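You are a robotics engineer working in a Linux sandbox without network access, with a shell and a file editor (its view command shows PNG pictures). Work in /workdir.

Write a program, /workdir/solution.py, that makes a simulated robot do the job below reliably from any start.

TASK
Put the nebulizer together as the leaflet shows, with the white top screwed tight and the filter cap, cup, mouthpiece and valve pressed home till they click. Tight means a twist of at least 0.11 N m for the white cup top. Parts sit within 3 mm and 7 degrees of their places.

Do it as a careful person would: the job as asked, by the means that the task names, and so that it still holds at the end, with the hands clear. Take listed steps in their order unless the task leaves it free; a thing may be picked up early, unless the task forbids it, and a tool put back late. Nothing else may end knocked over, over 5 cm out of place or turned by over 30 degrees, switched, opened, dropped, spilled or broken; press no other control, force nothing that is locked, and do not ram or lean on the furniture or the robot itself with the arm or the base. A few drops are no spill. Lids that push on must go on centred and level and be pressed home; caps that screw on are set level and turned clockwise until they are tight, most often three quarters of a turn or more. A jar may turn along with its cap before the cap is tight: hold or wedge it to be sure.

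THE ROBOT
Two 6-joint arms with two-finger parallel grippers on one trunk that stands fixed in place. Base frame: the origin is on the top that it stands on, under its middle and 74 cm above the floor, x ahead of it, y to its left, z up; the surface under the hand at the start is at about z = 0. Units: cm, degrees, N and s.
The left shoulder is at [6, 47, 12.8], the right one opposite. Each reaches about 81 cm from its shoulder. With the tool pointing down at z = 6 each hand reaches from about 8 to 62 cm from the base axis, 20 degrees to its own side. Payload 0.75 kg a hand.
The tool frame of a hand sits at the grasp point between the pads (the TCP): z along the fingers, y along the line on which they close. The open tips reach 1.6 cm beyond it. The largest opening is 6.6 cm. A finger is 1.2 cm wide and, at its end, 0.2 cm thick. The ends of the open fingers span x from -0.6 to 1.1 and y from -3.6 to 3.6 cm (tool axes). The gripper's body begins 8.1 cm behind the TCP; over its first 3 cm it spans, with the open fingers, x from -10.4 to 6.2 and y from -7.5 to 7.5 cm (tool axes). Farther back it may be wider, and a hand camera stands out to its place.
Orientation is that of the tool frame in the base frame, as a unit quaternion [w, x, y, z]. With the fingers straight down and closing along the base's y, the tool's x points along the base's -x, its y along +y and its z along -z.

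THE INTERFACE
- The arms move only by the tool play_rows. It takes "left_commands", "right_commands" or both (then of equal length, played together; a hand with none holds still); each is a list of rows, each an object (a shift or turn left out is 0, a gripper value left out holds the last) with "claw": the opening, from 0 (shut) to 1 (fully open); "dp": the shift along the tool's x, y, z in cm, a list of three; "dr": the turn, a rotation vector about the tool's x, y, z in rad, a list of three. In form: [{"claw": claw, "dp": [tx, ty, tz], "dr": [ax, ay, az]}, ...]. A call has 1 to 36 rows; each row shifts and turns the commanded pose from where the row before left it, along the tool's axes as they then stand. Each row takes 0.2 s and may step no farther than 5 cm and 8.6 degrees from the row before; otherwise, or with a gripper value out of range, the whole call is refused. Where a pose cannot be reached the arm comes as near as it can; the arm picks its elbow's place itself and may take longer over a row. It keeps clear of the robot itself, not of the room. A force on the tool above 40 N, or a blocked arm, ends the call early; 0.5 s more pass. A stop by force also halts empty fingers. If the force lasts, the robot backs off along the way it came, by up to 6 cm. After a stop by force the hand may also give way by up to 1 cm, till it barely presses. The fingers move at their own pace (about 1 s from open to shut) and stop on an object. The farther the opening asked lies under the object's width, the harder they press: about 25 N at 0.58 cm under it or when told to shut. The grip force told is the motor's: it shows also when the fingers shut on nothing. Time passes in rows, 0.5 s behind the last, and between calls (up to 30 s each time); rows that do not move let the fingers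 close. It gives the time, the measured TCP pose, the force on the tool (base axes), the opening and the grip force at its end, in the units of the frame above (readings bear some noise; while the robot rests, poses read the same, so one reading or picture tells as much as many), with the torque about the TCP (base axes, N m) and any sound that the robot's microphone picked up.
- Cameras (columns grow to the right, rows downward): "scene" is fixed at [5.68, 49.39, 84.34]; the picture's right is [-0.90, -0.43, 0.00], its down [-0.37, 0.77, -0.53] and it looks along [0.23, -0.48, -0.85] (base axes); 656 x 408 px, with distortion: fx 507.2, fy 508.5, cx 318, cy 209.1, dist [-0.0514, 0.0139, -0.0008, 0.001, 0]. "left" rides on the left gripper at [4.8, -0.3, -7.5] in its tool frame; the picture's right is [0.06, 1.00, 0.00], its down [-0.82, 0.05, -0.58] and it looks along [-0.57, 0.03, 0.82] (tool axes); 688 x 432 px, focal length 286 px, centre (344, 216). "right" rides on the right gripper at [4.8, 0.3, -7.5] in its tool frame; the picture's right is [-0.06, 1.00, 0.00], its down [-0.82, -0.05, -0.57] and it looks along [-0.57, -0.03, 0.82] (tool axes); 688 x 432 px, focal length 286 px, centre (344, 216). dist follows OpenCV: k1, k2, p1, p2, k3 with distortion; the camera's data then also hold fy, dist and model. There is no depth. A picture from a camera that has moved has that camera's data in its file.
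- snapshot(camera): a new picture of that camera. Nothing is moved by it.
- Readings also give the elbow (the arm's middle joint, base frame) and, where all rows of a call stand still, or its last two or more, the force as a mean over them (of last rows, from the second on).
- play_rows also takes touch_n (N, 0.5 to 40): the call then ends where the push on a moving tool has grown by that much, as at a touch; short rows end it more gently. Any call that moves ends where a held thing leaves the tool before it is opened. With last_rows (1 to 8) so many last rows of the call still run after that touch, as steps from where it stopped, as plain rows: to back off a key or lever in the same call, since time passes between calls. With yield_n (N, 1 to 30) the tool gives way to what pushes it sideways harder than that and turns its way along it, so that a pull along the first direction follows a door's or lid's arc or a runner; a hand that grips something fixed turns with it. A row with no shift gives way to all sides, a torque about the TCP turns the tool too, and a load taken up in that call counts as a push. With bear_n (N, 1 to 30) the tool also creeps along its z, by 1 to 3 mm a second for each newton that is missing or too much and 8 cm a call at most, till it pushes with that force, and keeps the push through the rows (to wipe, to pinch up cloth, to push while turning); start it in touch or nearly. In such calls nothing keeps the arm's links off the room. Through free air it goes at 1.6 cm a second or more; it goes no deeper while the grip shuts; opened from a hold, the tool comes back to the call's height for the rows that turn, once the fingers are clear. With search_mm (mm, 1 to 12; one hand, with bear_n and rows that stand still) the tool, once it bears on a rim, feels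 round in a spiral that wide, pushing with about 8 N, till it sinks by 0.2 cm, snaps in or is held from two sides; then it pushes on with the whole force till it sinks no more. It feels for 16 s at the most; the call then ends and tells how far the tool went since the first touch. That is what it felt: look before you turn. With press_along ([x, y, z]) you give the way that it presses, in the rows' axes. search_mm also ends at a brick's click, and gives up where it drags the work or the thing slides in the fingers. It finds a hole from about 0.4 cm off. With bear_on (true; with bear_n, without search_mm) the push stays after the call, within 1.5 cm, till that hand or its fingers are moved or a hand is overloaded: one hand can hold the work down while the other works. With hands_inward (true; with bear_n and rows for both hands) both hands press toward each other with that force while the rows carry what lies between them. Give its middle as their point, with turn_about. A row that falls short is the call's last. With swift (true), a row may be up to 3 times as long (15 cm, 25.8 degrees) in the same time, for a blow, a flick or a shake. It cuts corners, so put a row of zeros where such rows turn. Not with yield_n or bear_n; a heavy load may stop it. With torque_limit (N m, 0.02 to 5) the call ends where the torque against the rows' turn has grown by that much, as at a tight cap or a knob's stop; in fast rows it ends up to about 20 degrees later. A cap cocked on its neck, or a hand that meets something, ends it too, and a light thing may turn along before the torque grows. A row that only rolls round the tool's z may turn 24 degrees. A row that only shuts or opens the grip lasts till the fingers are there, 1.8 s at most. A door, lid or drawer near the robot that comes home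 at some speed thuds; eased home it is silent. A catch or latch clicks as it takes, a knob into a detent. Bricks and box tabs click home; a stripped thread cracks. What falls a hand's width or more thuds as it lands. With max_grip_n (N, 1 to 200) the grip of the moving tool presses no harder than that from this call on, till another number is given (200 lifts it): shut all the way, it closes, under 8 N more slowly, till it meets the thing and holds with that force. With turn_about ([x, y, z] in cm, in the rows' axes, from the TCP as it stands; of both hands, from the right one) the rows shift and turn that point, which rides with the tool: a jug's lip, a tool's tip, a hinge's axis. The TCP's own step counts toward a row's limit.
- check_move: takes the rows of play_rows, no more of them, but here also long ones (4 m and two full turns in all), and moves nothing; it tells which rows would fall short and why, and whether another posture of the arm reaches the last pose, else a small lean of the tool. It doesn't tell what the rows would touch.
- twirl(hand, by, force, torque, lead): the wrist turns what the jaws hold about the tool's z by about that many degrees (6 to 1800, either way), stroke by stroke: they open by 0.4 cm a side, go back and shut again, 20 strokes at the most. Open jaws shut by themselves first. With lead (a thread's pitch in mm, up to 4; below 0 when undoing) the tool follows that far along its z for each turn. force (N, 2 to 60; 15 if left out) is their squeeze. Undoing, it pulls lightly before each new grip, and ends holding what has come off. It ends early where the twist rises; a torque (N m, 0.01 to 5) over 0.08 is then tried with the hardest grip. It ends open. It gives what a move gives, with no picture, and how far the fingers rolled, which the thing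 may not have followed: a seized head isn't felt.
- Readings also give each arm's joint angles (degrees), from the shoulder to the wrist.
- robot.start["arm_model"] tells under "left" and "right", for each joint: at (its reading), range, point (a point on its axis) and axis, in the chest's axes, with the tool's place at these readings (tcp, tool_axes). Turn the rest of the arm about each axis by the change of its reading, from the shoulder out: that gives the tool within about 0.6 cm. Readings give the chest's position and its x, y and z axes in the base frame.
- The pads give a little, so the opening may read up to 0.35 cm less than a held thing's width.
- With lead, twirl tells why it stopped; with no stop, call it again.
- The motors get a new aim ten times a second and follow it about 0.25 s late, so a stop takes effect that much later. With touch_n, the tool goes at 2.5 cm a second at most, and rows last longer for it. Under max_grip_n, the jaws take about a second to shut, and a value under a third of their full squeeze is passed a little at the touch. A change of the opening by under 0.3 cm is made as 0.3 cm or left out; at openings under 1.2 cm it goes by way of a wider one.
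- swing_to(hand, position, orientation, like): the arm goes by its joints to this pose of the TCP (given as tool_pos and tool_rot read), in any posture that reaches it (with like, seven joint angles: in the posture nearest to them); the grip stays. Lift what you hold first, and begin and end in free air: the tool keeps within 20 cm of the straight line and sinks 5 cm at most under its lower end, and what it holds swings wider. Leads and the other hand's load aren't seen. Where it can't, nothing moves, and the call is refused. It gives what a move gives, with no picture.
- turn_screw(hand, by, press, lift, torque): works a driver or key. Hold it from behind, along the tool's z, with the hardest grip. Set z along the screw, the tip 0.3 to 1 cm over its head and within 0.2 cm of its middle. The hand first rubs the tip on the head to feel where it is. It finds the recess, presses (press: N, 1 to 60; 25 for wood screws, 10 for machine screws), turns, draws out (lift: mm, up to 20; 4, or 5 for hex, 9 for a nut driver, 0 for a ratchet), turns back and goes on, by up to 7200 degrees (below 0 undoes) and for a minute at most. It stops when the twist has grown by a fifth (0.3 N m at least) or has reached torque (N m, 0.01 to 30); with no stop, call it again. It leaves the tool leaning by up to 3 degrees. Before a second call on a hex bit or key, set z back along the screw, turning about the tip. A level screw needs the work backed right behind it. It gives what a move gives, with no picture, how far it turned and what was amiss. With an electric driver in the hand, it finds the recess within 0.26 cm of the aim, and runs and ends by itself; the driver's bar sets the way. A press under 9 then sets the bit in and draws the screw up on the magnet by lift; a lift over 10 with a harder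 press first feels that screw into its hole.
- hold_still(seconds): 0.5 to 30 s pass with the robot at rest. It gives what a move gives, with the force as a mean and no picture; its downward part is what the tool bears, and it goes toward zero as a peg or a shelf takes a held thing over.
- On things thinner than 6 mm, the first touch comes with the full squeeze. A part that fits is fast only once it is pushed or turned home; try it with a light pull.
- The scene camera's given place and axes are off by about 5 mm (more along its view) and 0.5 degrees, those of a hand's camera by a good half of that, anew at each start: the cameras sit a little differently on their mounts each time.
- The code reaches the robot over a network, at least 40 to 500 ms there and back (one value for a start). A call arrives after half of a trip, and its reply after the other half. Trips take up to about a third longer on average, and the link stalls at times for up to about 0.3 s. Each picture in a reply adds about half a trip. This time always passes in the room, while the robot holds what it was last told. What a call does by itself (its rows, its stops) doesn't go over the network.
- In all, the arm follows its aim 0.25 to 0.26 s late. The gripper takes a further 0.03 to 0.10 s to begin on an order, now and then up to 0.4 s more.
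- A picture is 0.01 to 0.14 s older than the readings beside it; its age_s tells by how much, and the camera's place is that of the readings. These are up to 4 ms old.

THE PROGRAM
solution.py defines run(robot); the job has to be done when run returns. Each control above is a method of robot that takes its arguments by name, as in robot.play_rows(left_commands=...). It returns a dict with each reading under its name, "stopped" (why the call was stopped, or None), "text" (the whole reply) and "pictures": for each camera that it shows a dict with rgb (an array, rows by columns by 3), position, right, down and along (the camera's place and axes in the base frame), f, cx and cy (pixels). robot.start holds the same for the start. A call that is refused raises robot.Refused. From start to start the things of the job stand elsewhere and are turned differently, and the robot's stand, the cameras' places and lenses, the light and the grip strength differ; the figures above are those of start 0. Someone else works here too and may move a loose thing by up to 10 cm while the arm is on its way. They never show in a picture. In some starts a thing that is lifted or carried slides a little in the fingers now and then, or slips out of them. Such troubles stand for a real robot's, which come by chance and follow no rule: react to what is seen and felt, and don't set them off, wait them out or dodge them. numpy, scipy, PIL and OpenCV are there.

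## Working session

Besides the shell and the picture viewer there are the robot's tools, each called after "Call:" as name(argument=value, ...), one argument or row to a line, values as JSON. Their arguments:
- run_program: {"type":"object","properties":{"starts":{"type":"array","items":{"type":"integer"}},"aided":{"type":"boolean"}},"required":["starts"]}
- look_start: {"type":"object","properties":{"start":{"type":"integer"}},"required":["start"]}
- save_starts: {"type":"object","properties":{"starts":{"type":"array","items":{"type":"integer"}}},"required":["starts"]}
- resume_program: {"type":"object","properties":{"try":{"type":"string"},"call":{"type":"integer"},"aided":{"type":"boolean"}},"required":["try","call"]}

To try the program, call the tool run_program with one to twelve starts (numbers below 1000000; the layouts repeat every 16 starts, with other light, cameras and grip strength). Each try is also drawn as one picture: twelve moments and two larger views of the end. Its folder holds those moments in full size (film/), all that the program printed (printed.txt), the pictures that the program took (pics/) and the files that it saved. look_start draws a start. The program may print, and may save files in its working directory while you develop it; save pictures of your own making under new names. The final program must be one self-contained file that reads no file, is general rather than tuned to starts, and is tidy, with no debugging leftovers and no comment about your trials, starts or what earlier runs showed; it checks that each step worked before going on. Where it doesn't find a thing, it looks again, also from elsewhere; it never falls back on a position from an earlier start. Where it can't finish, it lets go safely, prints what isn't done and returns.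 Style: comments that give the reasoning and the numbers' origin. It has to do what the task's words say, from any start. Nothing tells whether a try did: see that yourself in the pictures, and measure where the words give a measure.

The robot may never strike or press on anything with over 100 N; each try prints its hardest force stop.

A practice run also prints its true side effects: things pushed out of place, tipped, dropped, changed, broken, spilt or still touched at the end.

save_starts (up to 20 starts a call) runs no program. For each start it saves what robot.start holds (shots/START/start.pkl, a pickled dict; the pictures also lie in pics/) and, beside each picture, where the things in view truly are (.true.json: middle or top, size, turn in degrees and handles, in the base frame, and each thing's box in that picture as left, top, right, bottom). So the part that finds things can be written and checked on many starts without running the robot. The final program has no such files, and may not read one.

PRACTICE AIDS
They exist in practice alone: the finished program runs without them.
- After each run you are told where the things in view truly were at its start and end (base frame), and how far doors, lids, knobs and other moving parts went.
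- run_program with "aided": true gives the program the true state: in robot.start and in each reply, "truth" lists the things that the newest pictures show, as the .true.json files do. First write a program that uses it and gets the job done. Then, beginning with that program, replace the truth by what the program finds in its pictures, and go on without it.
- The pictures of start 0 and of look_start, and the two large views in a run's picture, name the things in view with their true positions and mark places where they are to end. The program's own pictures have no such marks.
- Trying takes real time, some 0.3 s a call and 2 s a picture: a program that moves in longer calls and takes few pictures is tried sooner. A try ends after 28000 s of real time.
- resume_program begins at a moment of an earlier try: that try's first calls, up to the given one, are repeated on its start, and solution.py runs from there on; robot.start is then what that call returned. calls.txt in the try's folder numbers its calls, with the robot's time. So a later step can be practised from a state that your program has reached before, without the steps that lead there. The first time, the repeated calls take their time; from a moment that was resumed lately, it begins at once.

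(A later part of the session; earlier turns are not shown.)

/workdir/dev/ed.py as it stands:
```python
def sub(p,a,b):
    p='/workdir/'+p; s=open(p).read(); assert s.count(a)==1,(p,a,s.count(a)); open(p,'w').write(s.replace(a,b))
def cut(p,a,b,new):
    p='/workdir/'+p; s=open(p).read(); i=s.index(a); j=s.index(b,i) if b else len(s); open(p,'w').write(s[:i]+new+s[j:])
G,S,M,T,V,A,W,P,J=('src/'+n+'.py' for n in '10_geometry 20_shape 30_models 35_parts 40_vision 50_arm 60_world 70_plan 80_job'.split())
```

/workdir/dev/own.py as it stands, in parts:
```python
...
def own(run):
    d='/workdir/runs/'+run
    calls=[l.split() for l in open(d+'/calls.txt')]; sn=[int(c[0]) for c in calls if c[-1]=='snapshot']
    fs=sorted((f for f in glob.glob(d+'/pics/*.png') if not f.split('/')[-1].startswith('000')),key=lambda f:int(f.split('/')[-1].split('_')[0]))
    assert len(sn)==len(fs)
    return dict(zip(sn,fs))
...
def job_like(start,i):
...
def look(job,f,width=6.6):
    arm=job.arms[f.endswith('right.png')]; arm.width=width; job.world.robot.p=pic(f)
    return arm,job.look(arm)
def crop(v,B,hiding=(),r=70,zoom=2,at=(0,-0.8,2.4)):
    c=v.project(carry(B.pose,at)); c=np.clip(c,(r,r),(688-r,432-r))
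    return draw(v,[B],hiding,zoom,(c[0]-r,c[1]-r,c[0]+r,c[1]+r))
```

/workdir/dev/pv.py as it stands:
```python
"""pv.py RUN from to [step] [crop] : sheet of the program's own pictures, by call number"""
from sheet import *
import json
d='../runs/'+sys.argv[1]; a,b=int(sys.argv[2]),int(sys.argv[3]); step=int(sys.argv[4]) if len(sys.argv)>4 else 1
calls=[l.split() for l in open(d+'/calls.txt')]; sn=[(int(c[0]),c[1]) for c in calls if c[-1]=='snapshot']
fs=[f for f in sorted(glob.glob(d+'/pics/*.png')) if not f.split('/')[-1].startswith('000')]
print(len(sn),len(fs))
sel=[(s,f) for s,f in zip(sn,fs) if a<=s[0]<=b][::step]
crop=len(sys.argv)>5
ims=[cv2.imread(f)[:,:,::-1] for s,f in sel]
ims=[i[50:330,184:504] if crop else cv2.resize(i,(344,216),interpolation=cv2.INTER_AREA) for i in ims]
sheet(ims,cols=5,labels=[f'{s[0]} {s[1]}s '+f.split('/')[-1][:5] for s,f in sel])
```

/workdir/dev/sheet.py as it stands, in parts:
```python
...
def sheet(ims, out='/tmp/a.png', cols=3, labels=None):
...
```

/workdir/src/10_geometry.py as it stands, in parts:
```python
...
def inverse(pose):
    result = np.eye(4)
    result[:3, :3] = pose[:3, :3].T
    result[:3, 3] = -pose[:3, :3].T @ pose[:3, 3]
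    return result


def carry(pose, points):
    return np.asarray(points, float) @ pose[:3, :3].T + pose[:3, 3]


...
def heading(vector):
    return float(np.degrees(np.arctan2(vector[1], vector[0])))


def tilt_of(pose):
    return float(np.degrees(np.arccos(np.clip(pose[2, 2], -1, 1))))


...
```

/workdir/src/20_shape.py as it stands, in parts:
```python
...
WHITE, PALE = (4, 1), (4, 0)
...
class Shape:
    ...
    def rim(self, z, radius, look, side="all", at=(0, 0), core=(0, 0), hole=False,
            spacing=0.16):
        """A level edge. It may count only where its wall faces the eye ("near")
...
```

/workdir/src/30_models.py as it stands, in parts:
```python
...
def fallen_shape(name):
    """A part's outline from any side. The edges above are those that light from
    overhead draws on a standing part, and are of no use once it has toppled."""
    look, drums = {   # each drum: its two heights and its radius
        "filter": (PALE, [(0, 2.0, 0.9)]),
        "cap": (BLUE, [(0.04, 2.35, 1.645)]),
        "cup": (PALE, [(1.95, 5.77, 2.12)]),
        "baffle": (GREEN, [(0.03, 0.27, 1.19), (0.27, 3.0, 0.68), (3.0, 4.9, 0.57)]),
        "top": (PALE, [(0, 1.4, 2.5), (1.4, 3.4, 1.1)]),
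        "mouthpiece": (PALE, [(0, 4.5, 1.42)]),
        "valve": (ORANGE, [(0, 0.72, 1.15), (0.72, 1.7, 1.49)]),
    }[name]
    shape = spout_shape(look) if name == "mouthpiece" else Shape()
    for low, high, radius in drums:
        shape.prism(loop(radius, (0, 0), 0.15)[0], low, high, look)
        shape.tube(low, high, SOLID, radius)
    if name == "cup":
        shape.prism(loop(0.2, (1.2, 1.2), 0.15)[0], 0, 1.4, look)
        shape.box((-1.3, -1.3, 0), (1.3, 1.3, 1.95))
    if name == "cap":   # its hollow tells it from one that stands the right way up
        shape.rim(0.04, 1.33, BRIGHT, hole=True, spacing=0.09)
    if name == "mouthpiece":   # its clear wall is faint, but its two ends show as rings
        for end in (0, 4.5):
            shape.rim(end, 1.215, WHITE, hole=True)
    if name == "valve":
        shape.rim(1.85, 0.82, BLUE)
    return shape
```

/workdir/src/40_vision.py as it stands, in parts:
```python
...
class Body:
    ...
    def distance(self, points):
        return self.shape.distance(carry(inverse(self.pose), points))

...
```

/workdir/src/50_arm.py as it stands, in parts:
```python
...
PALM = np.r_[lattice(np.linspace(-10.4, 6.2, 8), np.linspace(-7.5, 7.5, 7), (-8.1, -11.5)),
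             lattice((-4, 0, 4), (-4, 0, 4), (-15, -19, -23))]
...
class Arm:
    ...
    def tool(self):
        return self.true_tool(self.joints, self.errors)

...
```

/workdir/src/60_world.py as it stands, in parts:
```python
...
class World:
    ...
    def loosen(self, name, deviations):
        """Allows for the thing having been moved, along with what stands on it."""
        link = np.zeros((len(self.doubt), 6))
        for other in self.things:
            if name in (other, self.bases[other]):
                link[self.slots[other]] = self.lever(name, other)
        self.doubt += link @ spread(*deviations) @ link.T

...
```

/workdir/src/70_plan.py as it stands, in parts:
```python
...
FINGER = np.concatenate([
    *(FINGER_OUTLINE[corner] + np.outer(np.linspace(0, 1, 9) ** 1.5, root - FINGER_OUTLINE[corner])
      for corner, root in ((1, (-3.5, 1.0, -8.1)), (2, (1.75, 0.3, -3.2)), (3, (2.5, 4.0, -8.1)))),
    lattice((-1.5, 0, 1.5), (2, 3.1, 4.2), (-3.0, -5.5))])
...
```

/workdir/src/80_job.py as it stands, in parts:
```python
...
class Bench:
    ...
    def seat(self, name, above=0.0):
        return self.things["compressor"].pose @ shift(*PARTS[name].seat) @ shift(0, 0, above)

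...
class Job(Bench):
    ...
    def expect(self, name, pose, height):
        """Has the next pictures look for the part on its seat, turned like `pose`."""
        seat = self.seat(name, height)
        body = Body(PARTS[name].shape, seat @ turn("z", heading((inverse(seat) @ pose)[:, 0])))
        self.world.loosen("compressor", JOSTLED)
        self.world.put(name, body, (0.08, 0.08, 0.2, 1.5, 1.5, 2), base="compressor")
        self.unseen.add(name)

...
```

View /tmp/a.png

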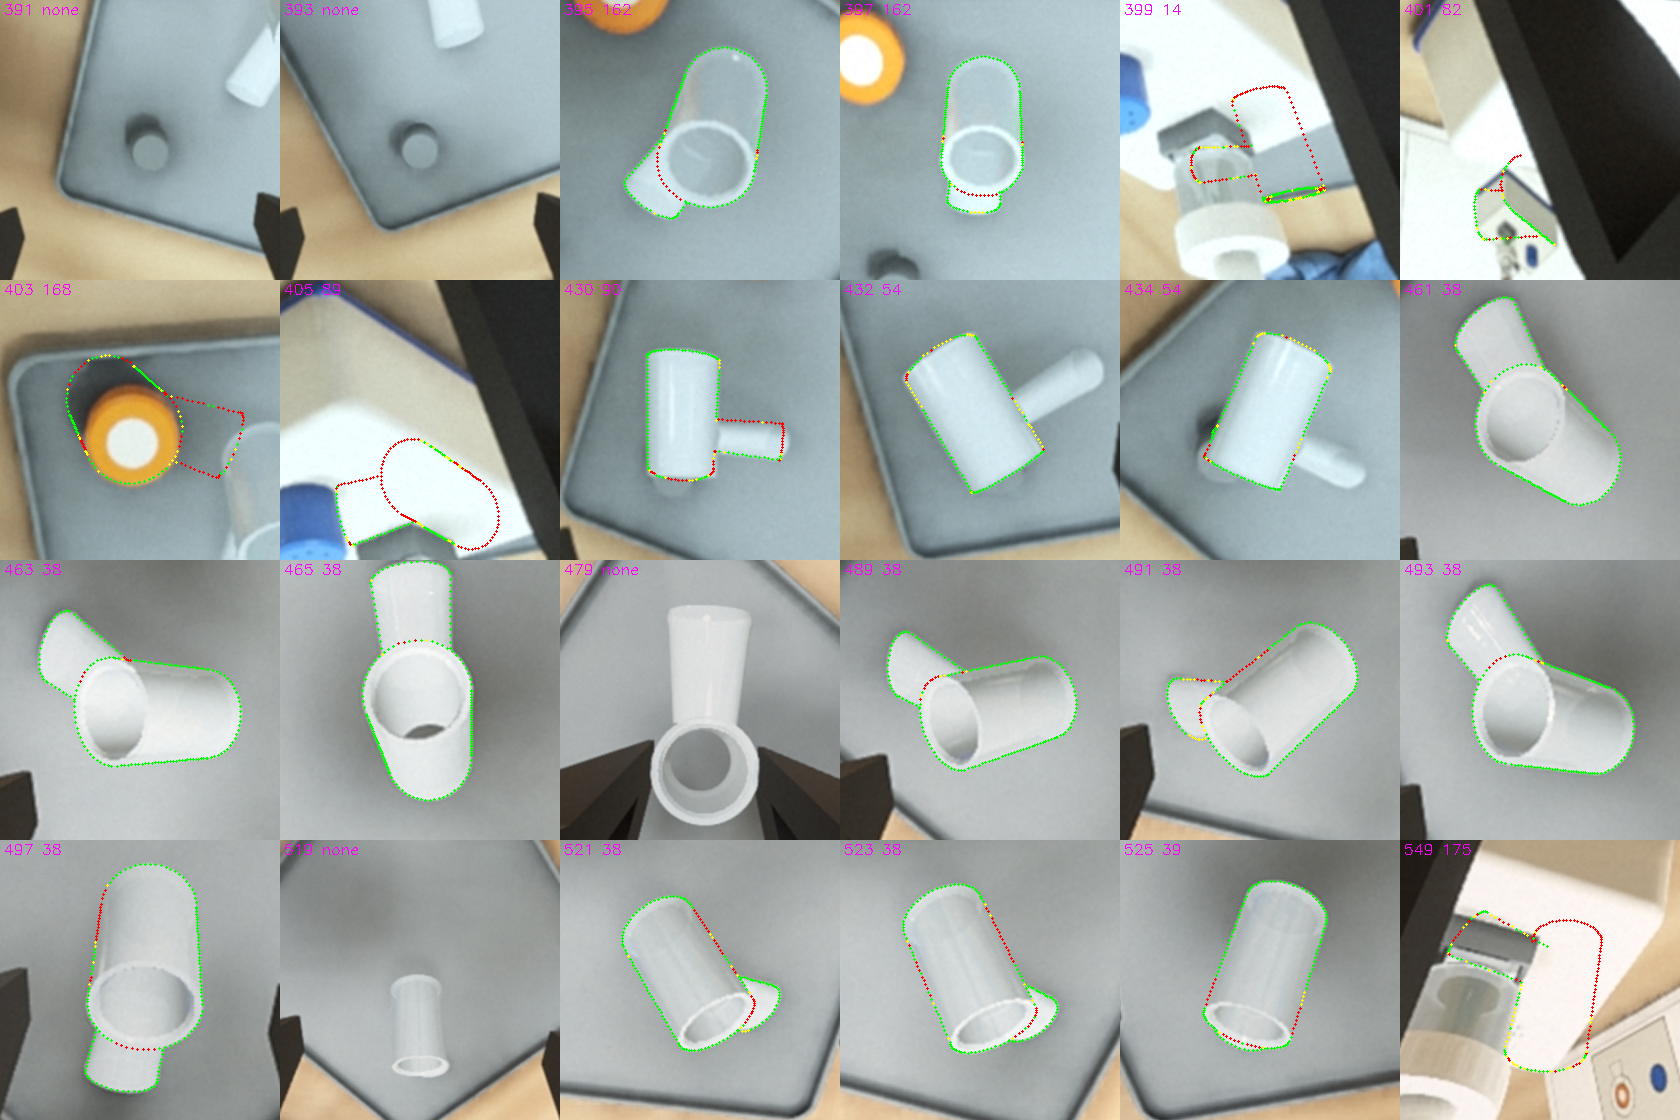

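View /tmp/b.png

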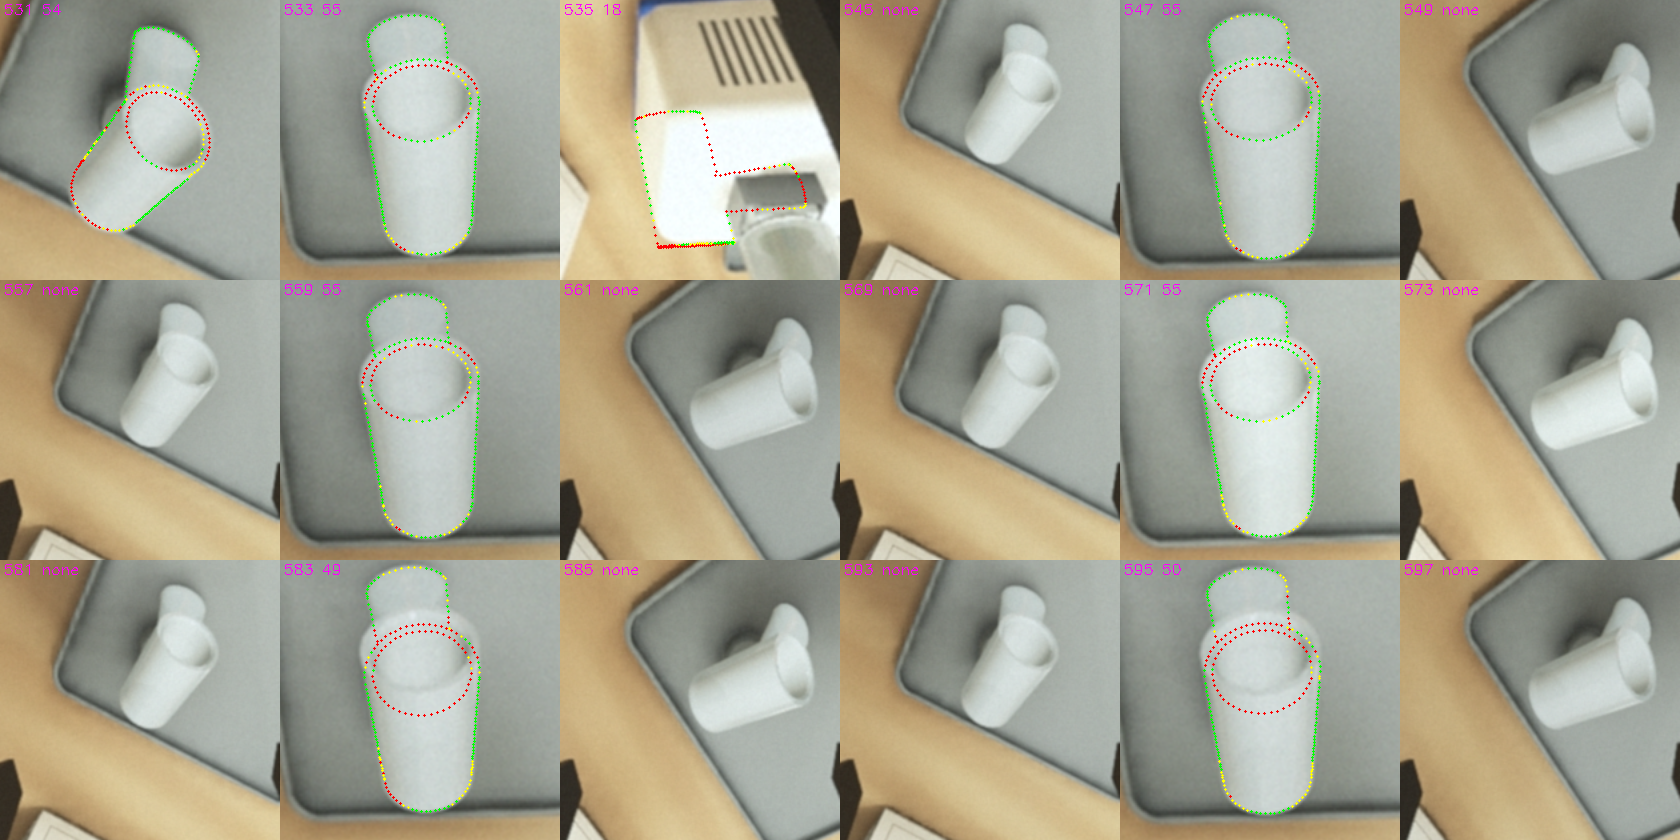

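```bash
cd /workdir/dev && python3 - <<'EOF'
from ed import *
sub(M,'''    if name == "mouthpiece":   # its clear wall is faint, but its two ends show as rings
        for end in (0, 4.5):
            shape.rim(end, 1.215, WHITE, hole=True)
''','')
EOF
cat r2.py r3.py | head -70; python3 pv.py 027_start209 374 560 2 c
```

```text
from lib import *
rng=np.random.default_rng(int(sys.argv[1]))
for run in sys.argv[2:]:
    L=load(run); K=kept(run)
    for name in PARTS:
        i=min(j for j in K if K[j]['load'] and K[j]['load'][0]==name)
        job,v=job_at(run,i,L,K); g=fallen_guise(name); c=job.things['compressor'].pose[:3,3]; src=(K[i]['tool'])[:3,3]
        spots = [spot for tray in ("left tray", "right tray") if tray in job.things for spot in carry(job.things[tray].pose, lattice((-4, 0, 4), (-4, 0, 4), [TRAY_FLOOR]))]
        while True:
            p=(c+(src-c)*rng.uniform()+rng.normal(0,5,3))*(1,1,0); st=g.stances[-1] if name in('cap','valve') else g.stances[rng.integers(len(g.stances))]
            b=Body(g.shape,shift(*p)@st)
            if job.world.clearance(b.hull())>0.1: break
        out=[]
        for k in range(4):
            job.world.put(name,b,(.1,)*6)
            try: arm,grasp,pose=best_righting(job.world,name,spots)
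            except Trouble: out.append('NONE'); break
            out.append('%d:%s %d/%d->%d'%(tilt_of(b.pose),arm.side[0],180-tilt_of(b.pose@grasp),180-tilt_of(pose@grasp),tilt_of(pose)))
            if tilt_of(pose)<15: break
            ax=unit(np.cross(UP,pose[:3,2])); b=Body(g.shape,nudged(pose,np.r_[0,0,0,ax*(90-tilt_of(pose))])); b.pose=b.resting(TRAY_FLOOR)
        print(run[-2:],name,p[:2],out,flush=True)
from lib import *
import lib
rng=np.random.default_rng(int(sys.argv[1]))
F0=lib.FINGER.copy()
def takes(job,name,width=None,shut=True,yawstep=30):
    world=job.world; body=world.things[name]; n=0
    pinch = np.array([0, 0, 4.25 if name == "mouthpiece" else max(PARTS[name].pinch, 1.1)])
    point = carry(body.pose, pinch) - 0.15 * UP; axis=body.pose[:3,2]
    for arm,yaw,pitch in product(world.arms,heading(axis)+np.arange(0,360,yawstep),np.arange(-56,49,8)):
        tool=hand_at(point,yaw,pitch)
        if not 0.25<abs(tool[:3,1]@axis)<0.97:
            c=awkwardness(world,arm,tool,width or opening(name),3,[])
            if c<np.inf and shut: c=awkwardness(world,arm,tool,PARTS[name].width,3,[name])
            n+=c<np.inf
    return n
for run in sys.argv[2:]:
    L=load(run); K=kept(run)
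    for name in PARTS:
        i=min(j for j in K if K[j]['load'] and K[j]['load'][0]==name)
        job,v=job_at(run,i,L,K); g=fallen_guise(name); c=job.things['compressor'].pose[:3,3]; src=(K[i]['tool'])[:3,3]
        while True:
            p=(c+(src-c)*rng.uniform()+rng.normal(0,5,3))*(1,1,0); st=g.stances[-1] if name in('cap','valve') else g.stances[rng.integers(len(g.stances))]
            b=Body(g.shape,shift(*p)@st)
            if job.world.clearance(b.hull())>0.1: break
        near={k:round(t.distance(b.hull()),1) for k,t in job.things.items() if t.distance(b.hull())<5}
        job.world.put(name,b,(.1,)*6)
        n=takes(job,name)
        if n==0:
            a=takes(job,name,shut=False); w=takes(job,name,PARTS[name].width+0.8)
            lib.FINGER=F0[:27]; k=takes(job,name); lib.FINGER=F0
            print(run[-2:],name,p[:2],round(tilt_of(b.pose)),near,'noshut',a,'narrow',w,'noknuckle',k,flush=True)
216 216
```

View /tmp/a.png

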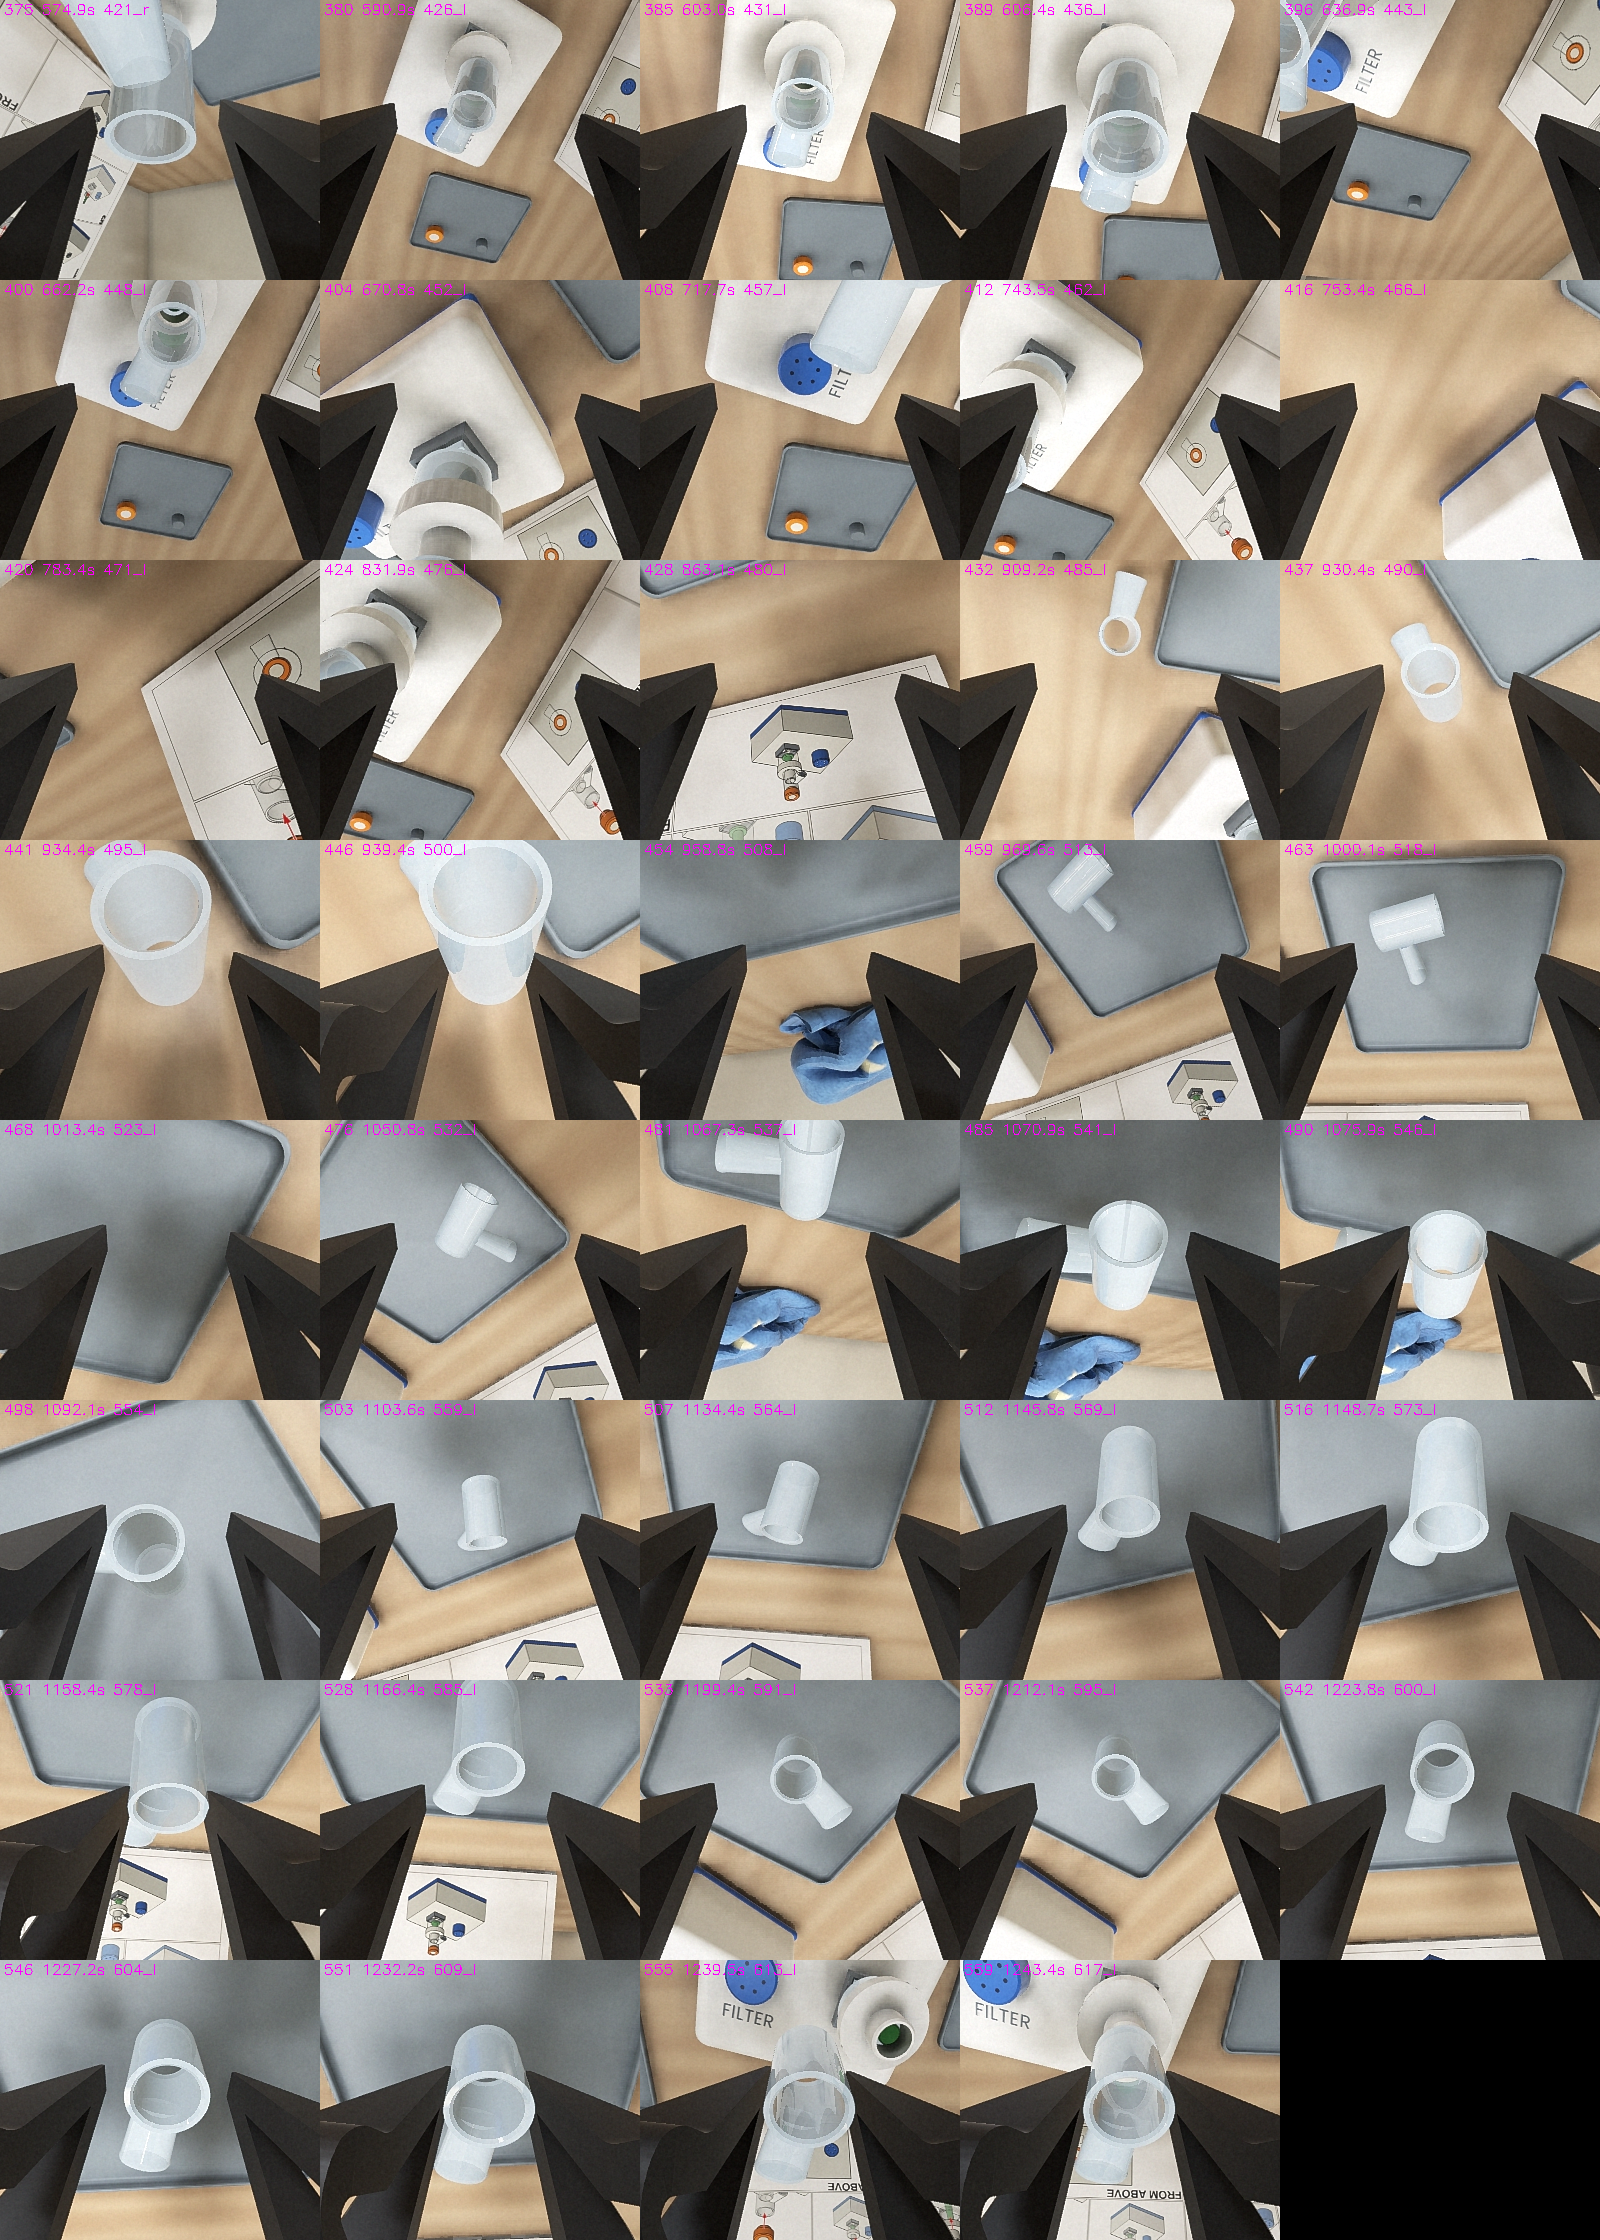

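```bash
cd /workdir/dev && grep -n "mouth" ../runs/028_start209/log.txt | sed -n 1,200p | grep -v "^.*look right.*valve" | tail -32 | cut -c1-190; cat > w3.py <<'EOF'
from own import *
O=own('027_start209'); job=job_like(209,400)
print(job.things.keys(), job.things['mouthpiece'].pose[:3,3])
P=job.things.pop('mouthpiece').pose
job.world.loosen('compressor',(.3,.3,0,0,0,2))
for c in (378,380): look(job,O[c]) if c in O else 0
job.expect('mouthpiece',P,1.05); job.world.loosen('mouthpiece',(.1,.1,.2,2,2,8))
ims=[];lab=[]
for c in O:
    if 378<=c<=430:
        arm,v=look(job,O[c],4.45 if 385<=c<=391 else 6.6); B=job.things['mouthpiece']
        off=inverse(job.seat('mouthpiece'))@B.pose
        fingers=carry(arm.tool,np.concatenate([(FINGER+(0,3.3,0))*(1,s,1) for s in (1,-1)]))
        print(c,off[:3,3],round(tilt_of(off),1),round(heading(off[:,0])),'tool',arm.tool[:3,3],'gap %.1f %.1f'%(B.distance(fingers),B.distance(carry(arm.tool,PALM))))
        ims.append(crop(v,B,job.things.values(),r=100,zoom=2)); lab.append(f"{c} {v.shares.get('mouthpiece',0):.2f}")
sheet(ims[:12],cols=4,labels=lab)
EOF
python3 w3.py
```

```text
366:[289]    look left compr=0.93 right=0.91 top=0.74 mouth=0.88 valve=0.95
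381:[307]    look left compr=0.94 right=0.95 top=0.73 mouth=0.81 valve=0.95
394:[323]    look left compr=0.95 right=0.98 top=0.75 mouth=0.86 valve=0.96
407:[339]    look left compr=0.92 right=0.96 top=0.76 mouth=0.86 valve=0.95
423:[358]    look left compr=0.91 right=0.98 top=0.73 mouth=0.86 valve=0.94
425:[360]    look left compr=0.95 right=1.00 top=0.91 mouth=0.87 valve=0.98
427:[360] == fit mouthpiece 0
428:[360]    off mouthpiece [-31.81 -14.21 -13.65] 0.0 -175.0
429:[363]    look right right=1.00 mouth=0.87
431:[365]    EST mouthpiece [ 40.35 -22.81   0.31] yaw -98.4 tilt 0.0 TRUE [38.7, -22.4, 2.7] yaw -98.0 tilt 0 z [0.4, 4.9]
433:[368]    look right right=1.00 mouth=0.90
435:[370]    look right right=1.00 mouth=0.90
437:[372]    look right right=1.00 mouth=0.86
439:[374]    look right right=1.00 mouth=0.85
440:[374]    EST mouthpiece [ 40.34 -22.82   0.33] yaw -98.4 tilt 0.1 TRUE [38.7, -22.4, 2.7] yaw -98.0 tilt 0 z [0.4, 4.9]
469:[396]    look right compr=0.95 left =0.99 mouth=0.81
470:[398]    look right left =1.00 mouth=0.90
471:[398]    EST mouthpiece [33.94 11.44 15.19] yaw -13.1 tilt 1.0 TRUE [33.2, 10.2, 17.5] yaw -13.0 tilt 1 z [15.2, 19.8]
472:[398] == fit mouthpiece 1
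473:[398]    off mouthpiece [ 0.07 -0.02  1.23] 1.0 -90.0
474:[401]    look left compr=0.90 right=1.00 mouth=0.91 valve=1.00
475:[403]    look left compr=0.92 left =1.00 right=1.00 mouth=0.90 valve=1.00
476:[403]    EST mouthpiece [33.92 11.42 15.22] yaw -13.3 tilt 1.1 TRUE [33.2, 10.2, 17.5] yaw -13.0 tilt 1 z [15.2, 19.8]
478:[406]    look left compr=0.86 right=1.00 mouth=0.91 valve=1.00
480:[408]    look left compr=0.93 right=1.00 mouth=0.92 valve=1.00
482:[410]    look left compr=0.94 right=0.98 mouth=0.94 valve=1.00
484:[412]    look left compr=0.95 right=0.98 mouth=0.94 valve=0.99
485:[412]    EST mouthpiece [33.9  11.39 15.25] yaw -13.7 tilt 1.2 TRUE [33.2, 10.2, 17.5] yaw -13.0 tilt 1 z [15.2, 19.8]
536:[450]    look left compr=0.91 left =1.00 right=0.98 mouth=0.93
537:[452]    look left compr=0.91 left =1.00 right=0.98 mouth=0.92
538:[452]    EST mouthpiece [33.88 11.39 13.98] yaw 75.6 tilt 0.8 TRUE [34.9, 11.2, 16.2] yaw 76.0 tilt 1 z [13.9, 18.5]
539:[452]    off mouthpiece [-0.01 -0.02  0.01] 0.7 -1.0
dict_keys(['right tray', 'valve', 'compressor', 'leaflet', 'left tray', 'mouthpiece']) [33.94 11.44 15.19]
   look left compr=0.65 right=1.00 valve=1.00
   nudged? mouthpiece 0.54 0.63
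   look left compr=0.85 right=0.99 mouth=0.54 valve=1.00
380 [0.   0.   1.05] 0.0 -87 tool [33.66 12.63 27.36] gap 6.5 15.9
   look left compr=0.88 left =1.00 right=1.00 mouth=0.79 valve=1.00
382 [-0.1  -0.05  1.16] 6.4 -92 tool [32.33 11.86 27.4 ] gap 6.5 15.7
   look left compr=0.98 right=1.00 mouth=0.68 valve=1.00
385 [-0.1  -0.01  1.23] 7.0 -91 tool [33.4  10.47 23.97] gap 3.3 12.3
   look left compr=0.94 right=1.00 mouth=0.78 valve=1.00
387 [-0.11 -0.01  1.27] 7.3 -91 tool [33.36 10.44 22.28] gap 2.1 10.6
   look left compr=0.90 right=0.99 mouth=0.74 valve=0.99
389 [-0.1 -0.   1.3] 7.6 -91 tool [33.35 10.47 19.95] gap 1.9 8.2
   look left compr=0.88 right=1.00 mouth=0.85
394 [-0.09 -0.01  1.3 ] 7.8 -91 tool [30.78 14.95 28.21] gap 7.9 17.0
   look left compr=0.95 right=1.00 mouth=0.78 valve=1.00
396 [-0.08 -0.    1.33] 8.0 -91 tool [38.92  8.06 20.7 ] gap 1.3 7.9
   look left compr=0.89 right=1.00 mouth=0.78 valve=1.00
398 [-0.08  0.    1.33] 8.0 -91 tool [33.93 12.64 28.18] gap 7.0 16.3
   look left compr=0.96 right=1.00 mouth=0.82 valve=1.00
400 [-0.08  0.    1.33] 8.1 -91 tool [33.27  8.74 24.42] gap 3.6 12.5
   look left compr=0.90 left =1.00 right=0.99 mouth=0.93 valve=0.99
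402 [-0.08 -0.    1.34] 8.1 -91 tool [32.24  8.24 24.06] gap 2.5 12.2
   look left compr=0.83 left =1.00 right=1.00 mouth=0.82
404 [-0.08 -0.    1.35] 8.1 -91 tool [30.98 16.56 13.82] gap 2.5 2.1
   look left compr=0.96 right=0.97 valve=0.98
406 [-0.08 -0.01  1.36] 8.2 -91 tool [31.4   1.67 12.79] gap 2.5 1.1
   look left compr=0.96 right=1.00 mouth=0.82 valve=1.00
408 [-0.08 -0.01  1.35] 8.2 -91 tool [31.11  4.86 19.3 ] gap 1.8 7.4
   look left compr=0.90
410 [-0.08 -0.01  1.36] 8.2 -91 tool [42.43 18.08 13.31] gap 2.2 3.0
   look left compr=0.89 right=0.97 valve=0.98
412 [-0.09 -0.01  1.35] 8.2 -91 tool [38.36 16.   21.2 ] gap 3.1 9.3
   nudged? mouthpiece 0.18 0.37
   look left compr=0.81 left =1.00 right=0.78 mouth=0.18
414 [-0.08 -0.01  1.35] 8.2 -91 tool [37.49 15.3  20.92] gap 1.3 9.1
   look left compr=0.94 left =1.00 right=0.92 valve=0.82
416 [-0.09 -0.01  1.36] 8.2 -91 tool [17.57 16.8  13.73] gap 9.4 4.5
   look left compr=0.97 right=1.00 valve=1.00
418 [-0.08 -0.01  1.36] 8.2 -91 tool [26.47  1.9  20.26] gap 5.0 8.9
   look left right=0.98
420 [-0.08 -0.01  1.36] 8.2 -91 tool [43.35  3.73 11.46] gap 5.3 1.7
   look left compr=0.96 left =1.00
422 [-0.08 -0.01  1.36] 8.2 -91 tool [30.62 31.29 13.75] gap 12.9 7.9
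   look left compr=0.93 right=1.00 valve=1.00
424 [-0.08 -0.02  1.36] 8.2 -91 tool [39.33 14.05 20.22] gap 2.1 8.4
   look left compr=0.98 right=1.00 valve=0.95
426 [-0.08 -0.02  1.36] 8.2 -91 tool [17.81  1.68 13.19] gap 7.1 7.9
   look left left =1.00
428 [-0.08 -0.02  1.36] 8.2 -91 tool [44.35 30.85 13.11] gap 13.6 14.4
   look left compr=0.99 left =1.00
430 [-0.08 -0.02  1.36] 8.2 -91 tool [18.5  29.69 13.55] gap 18.2 11.1
```

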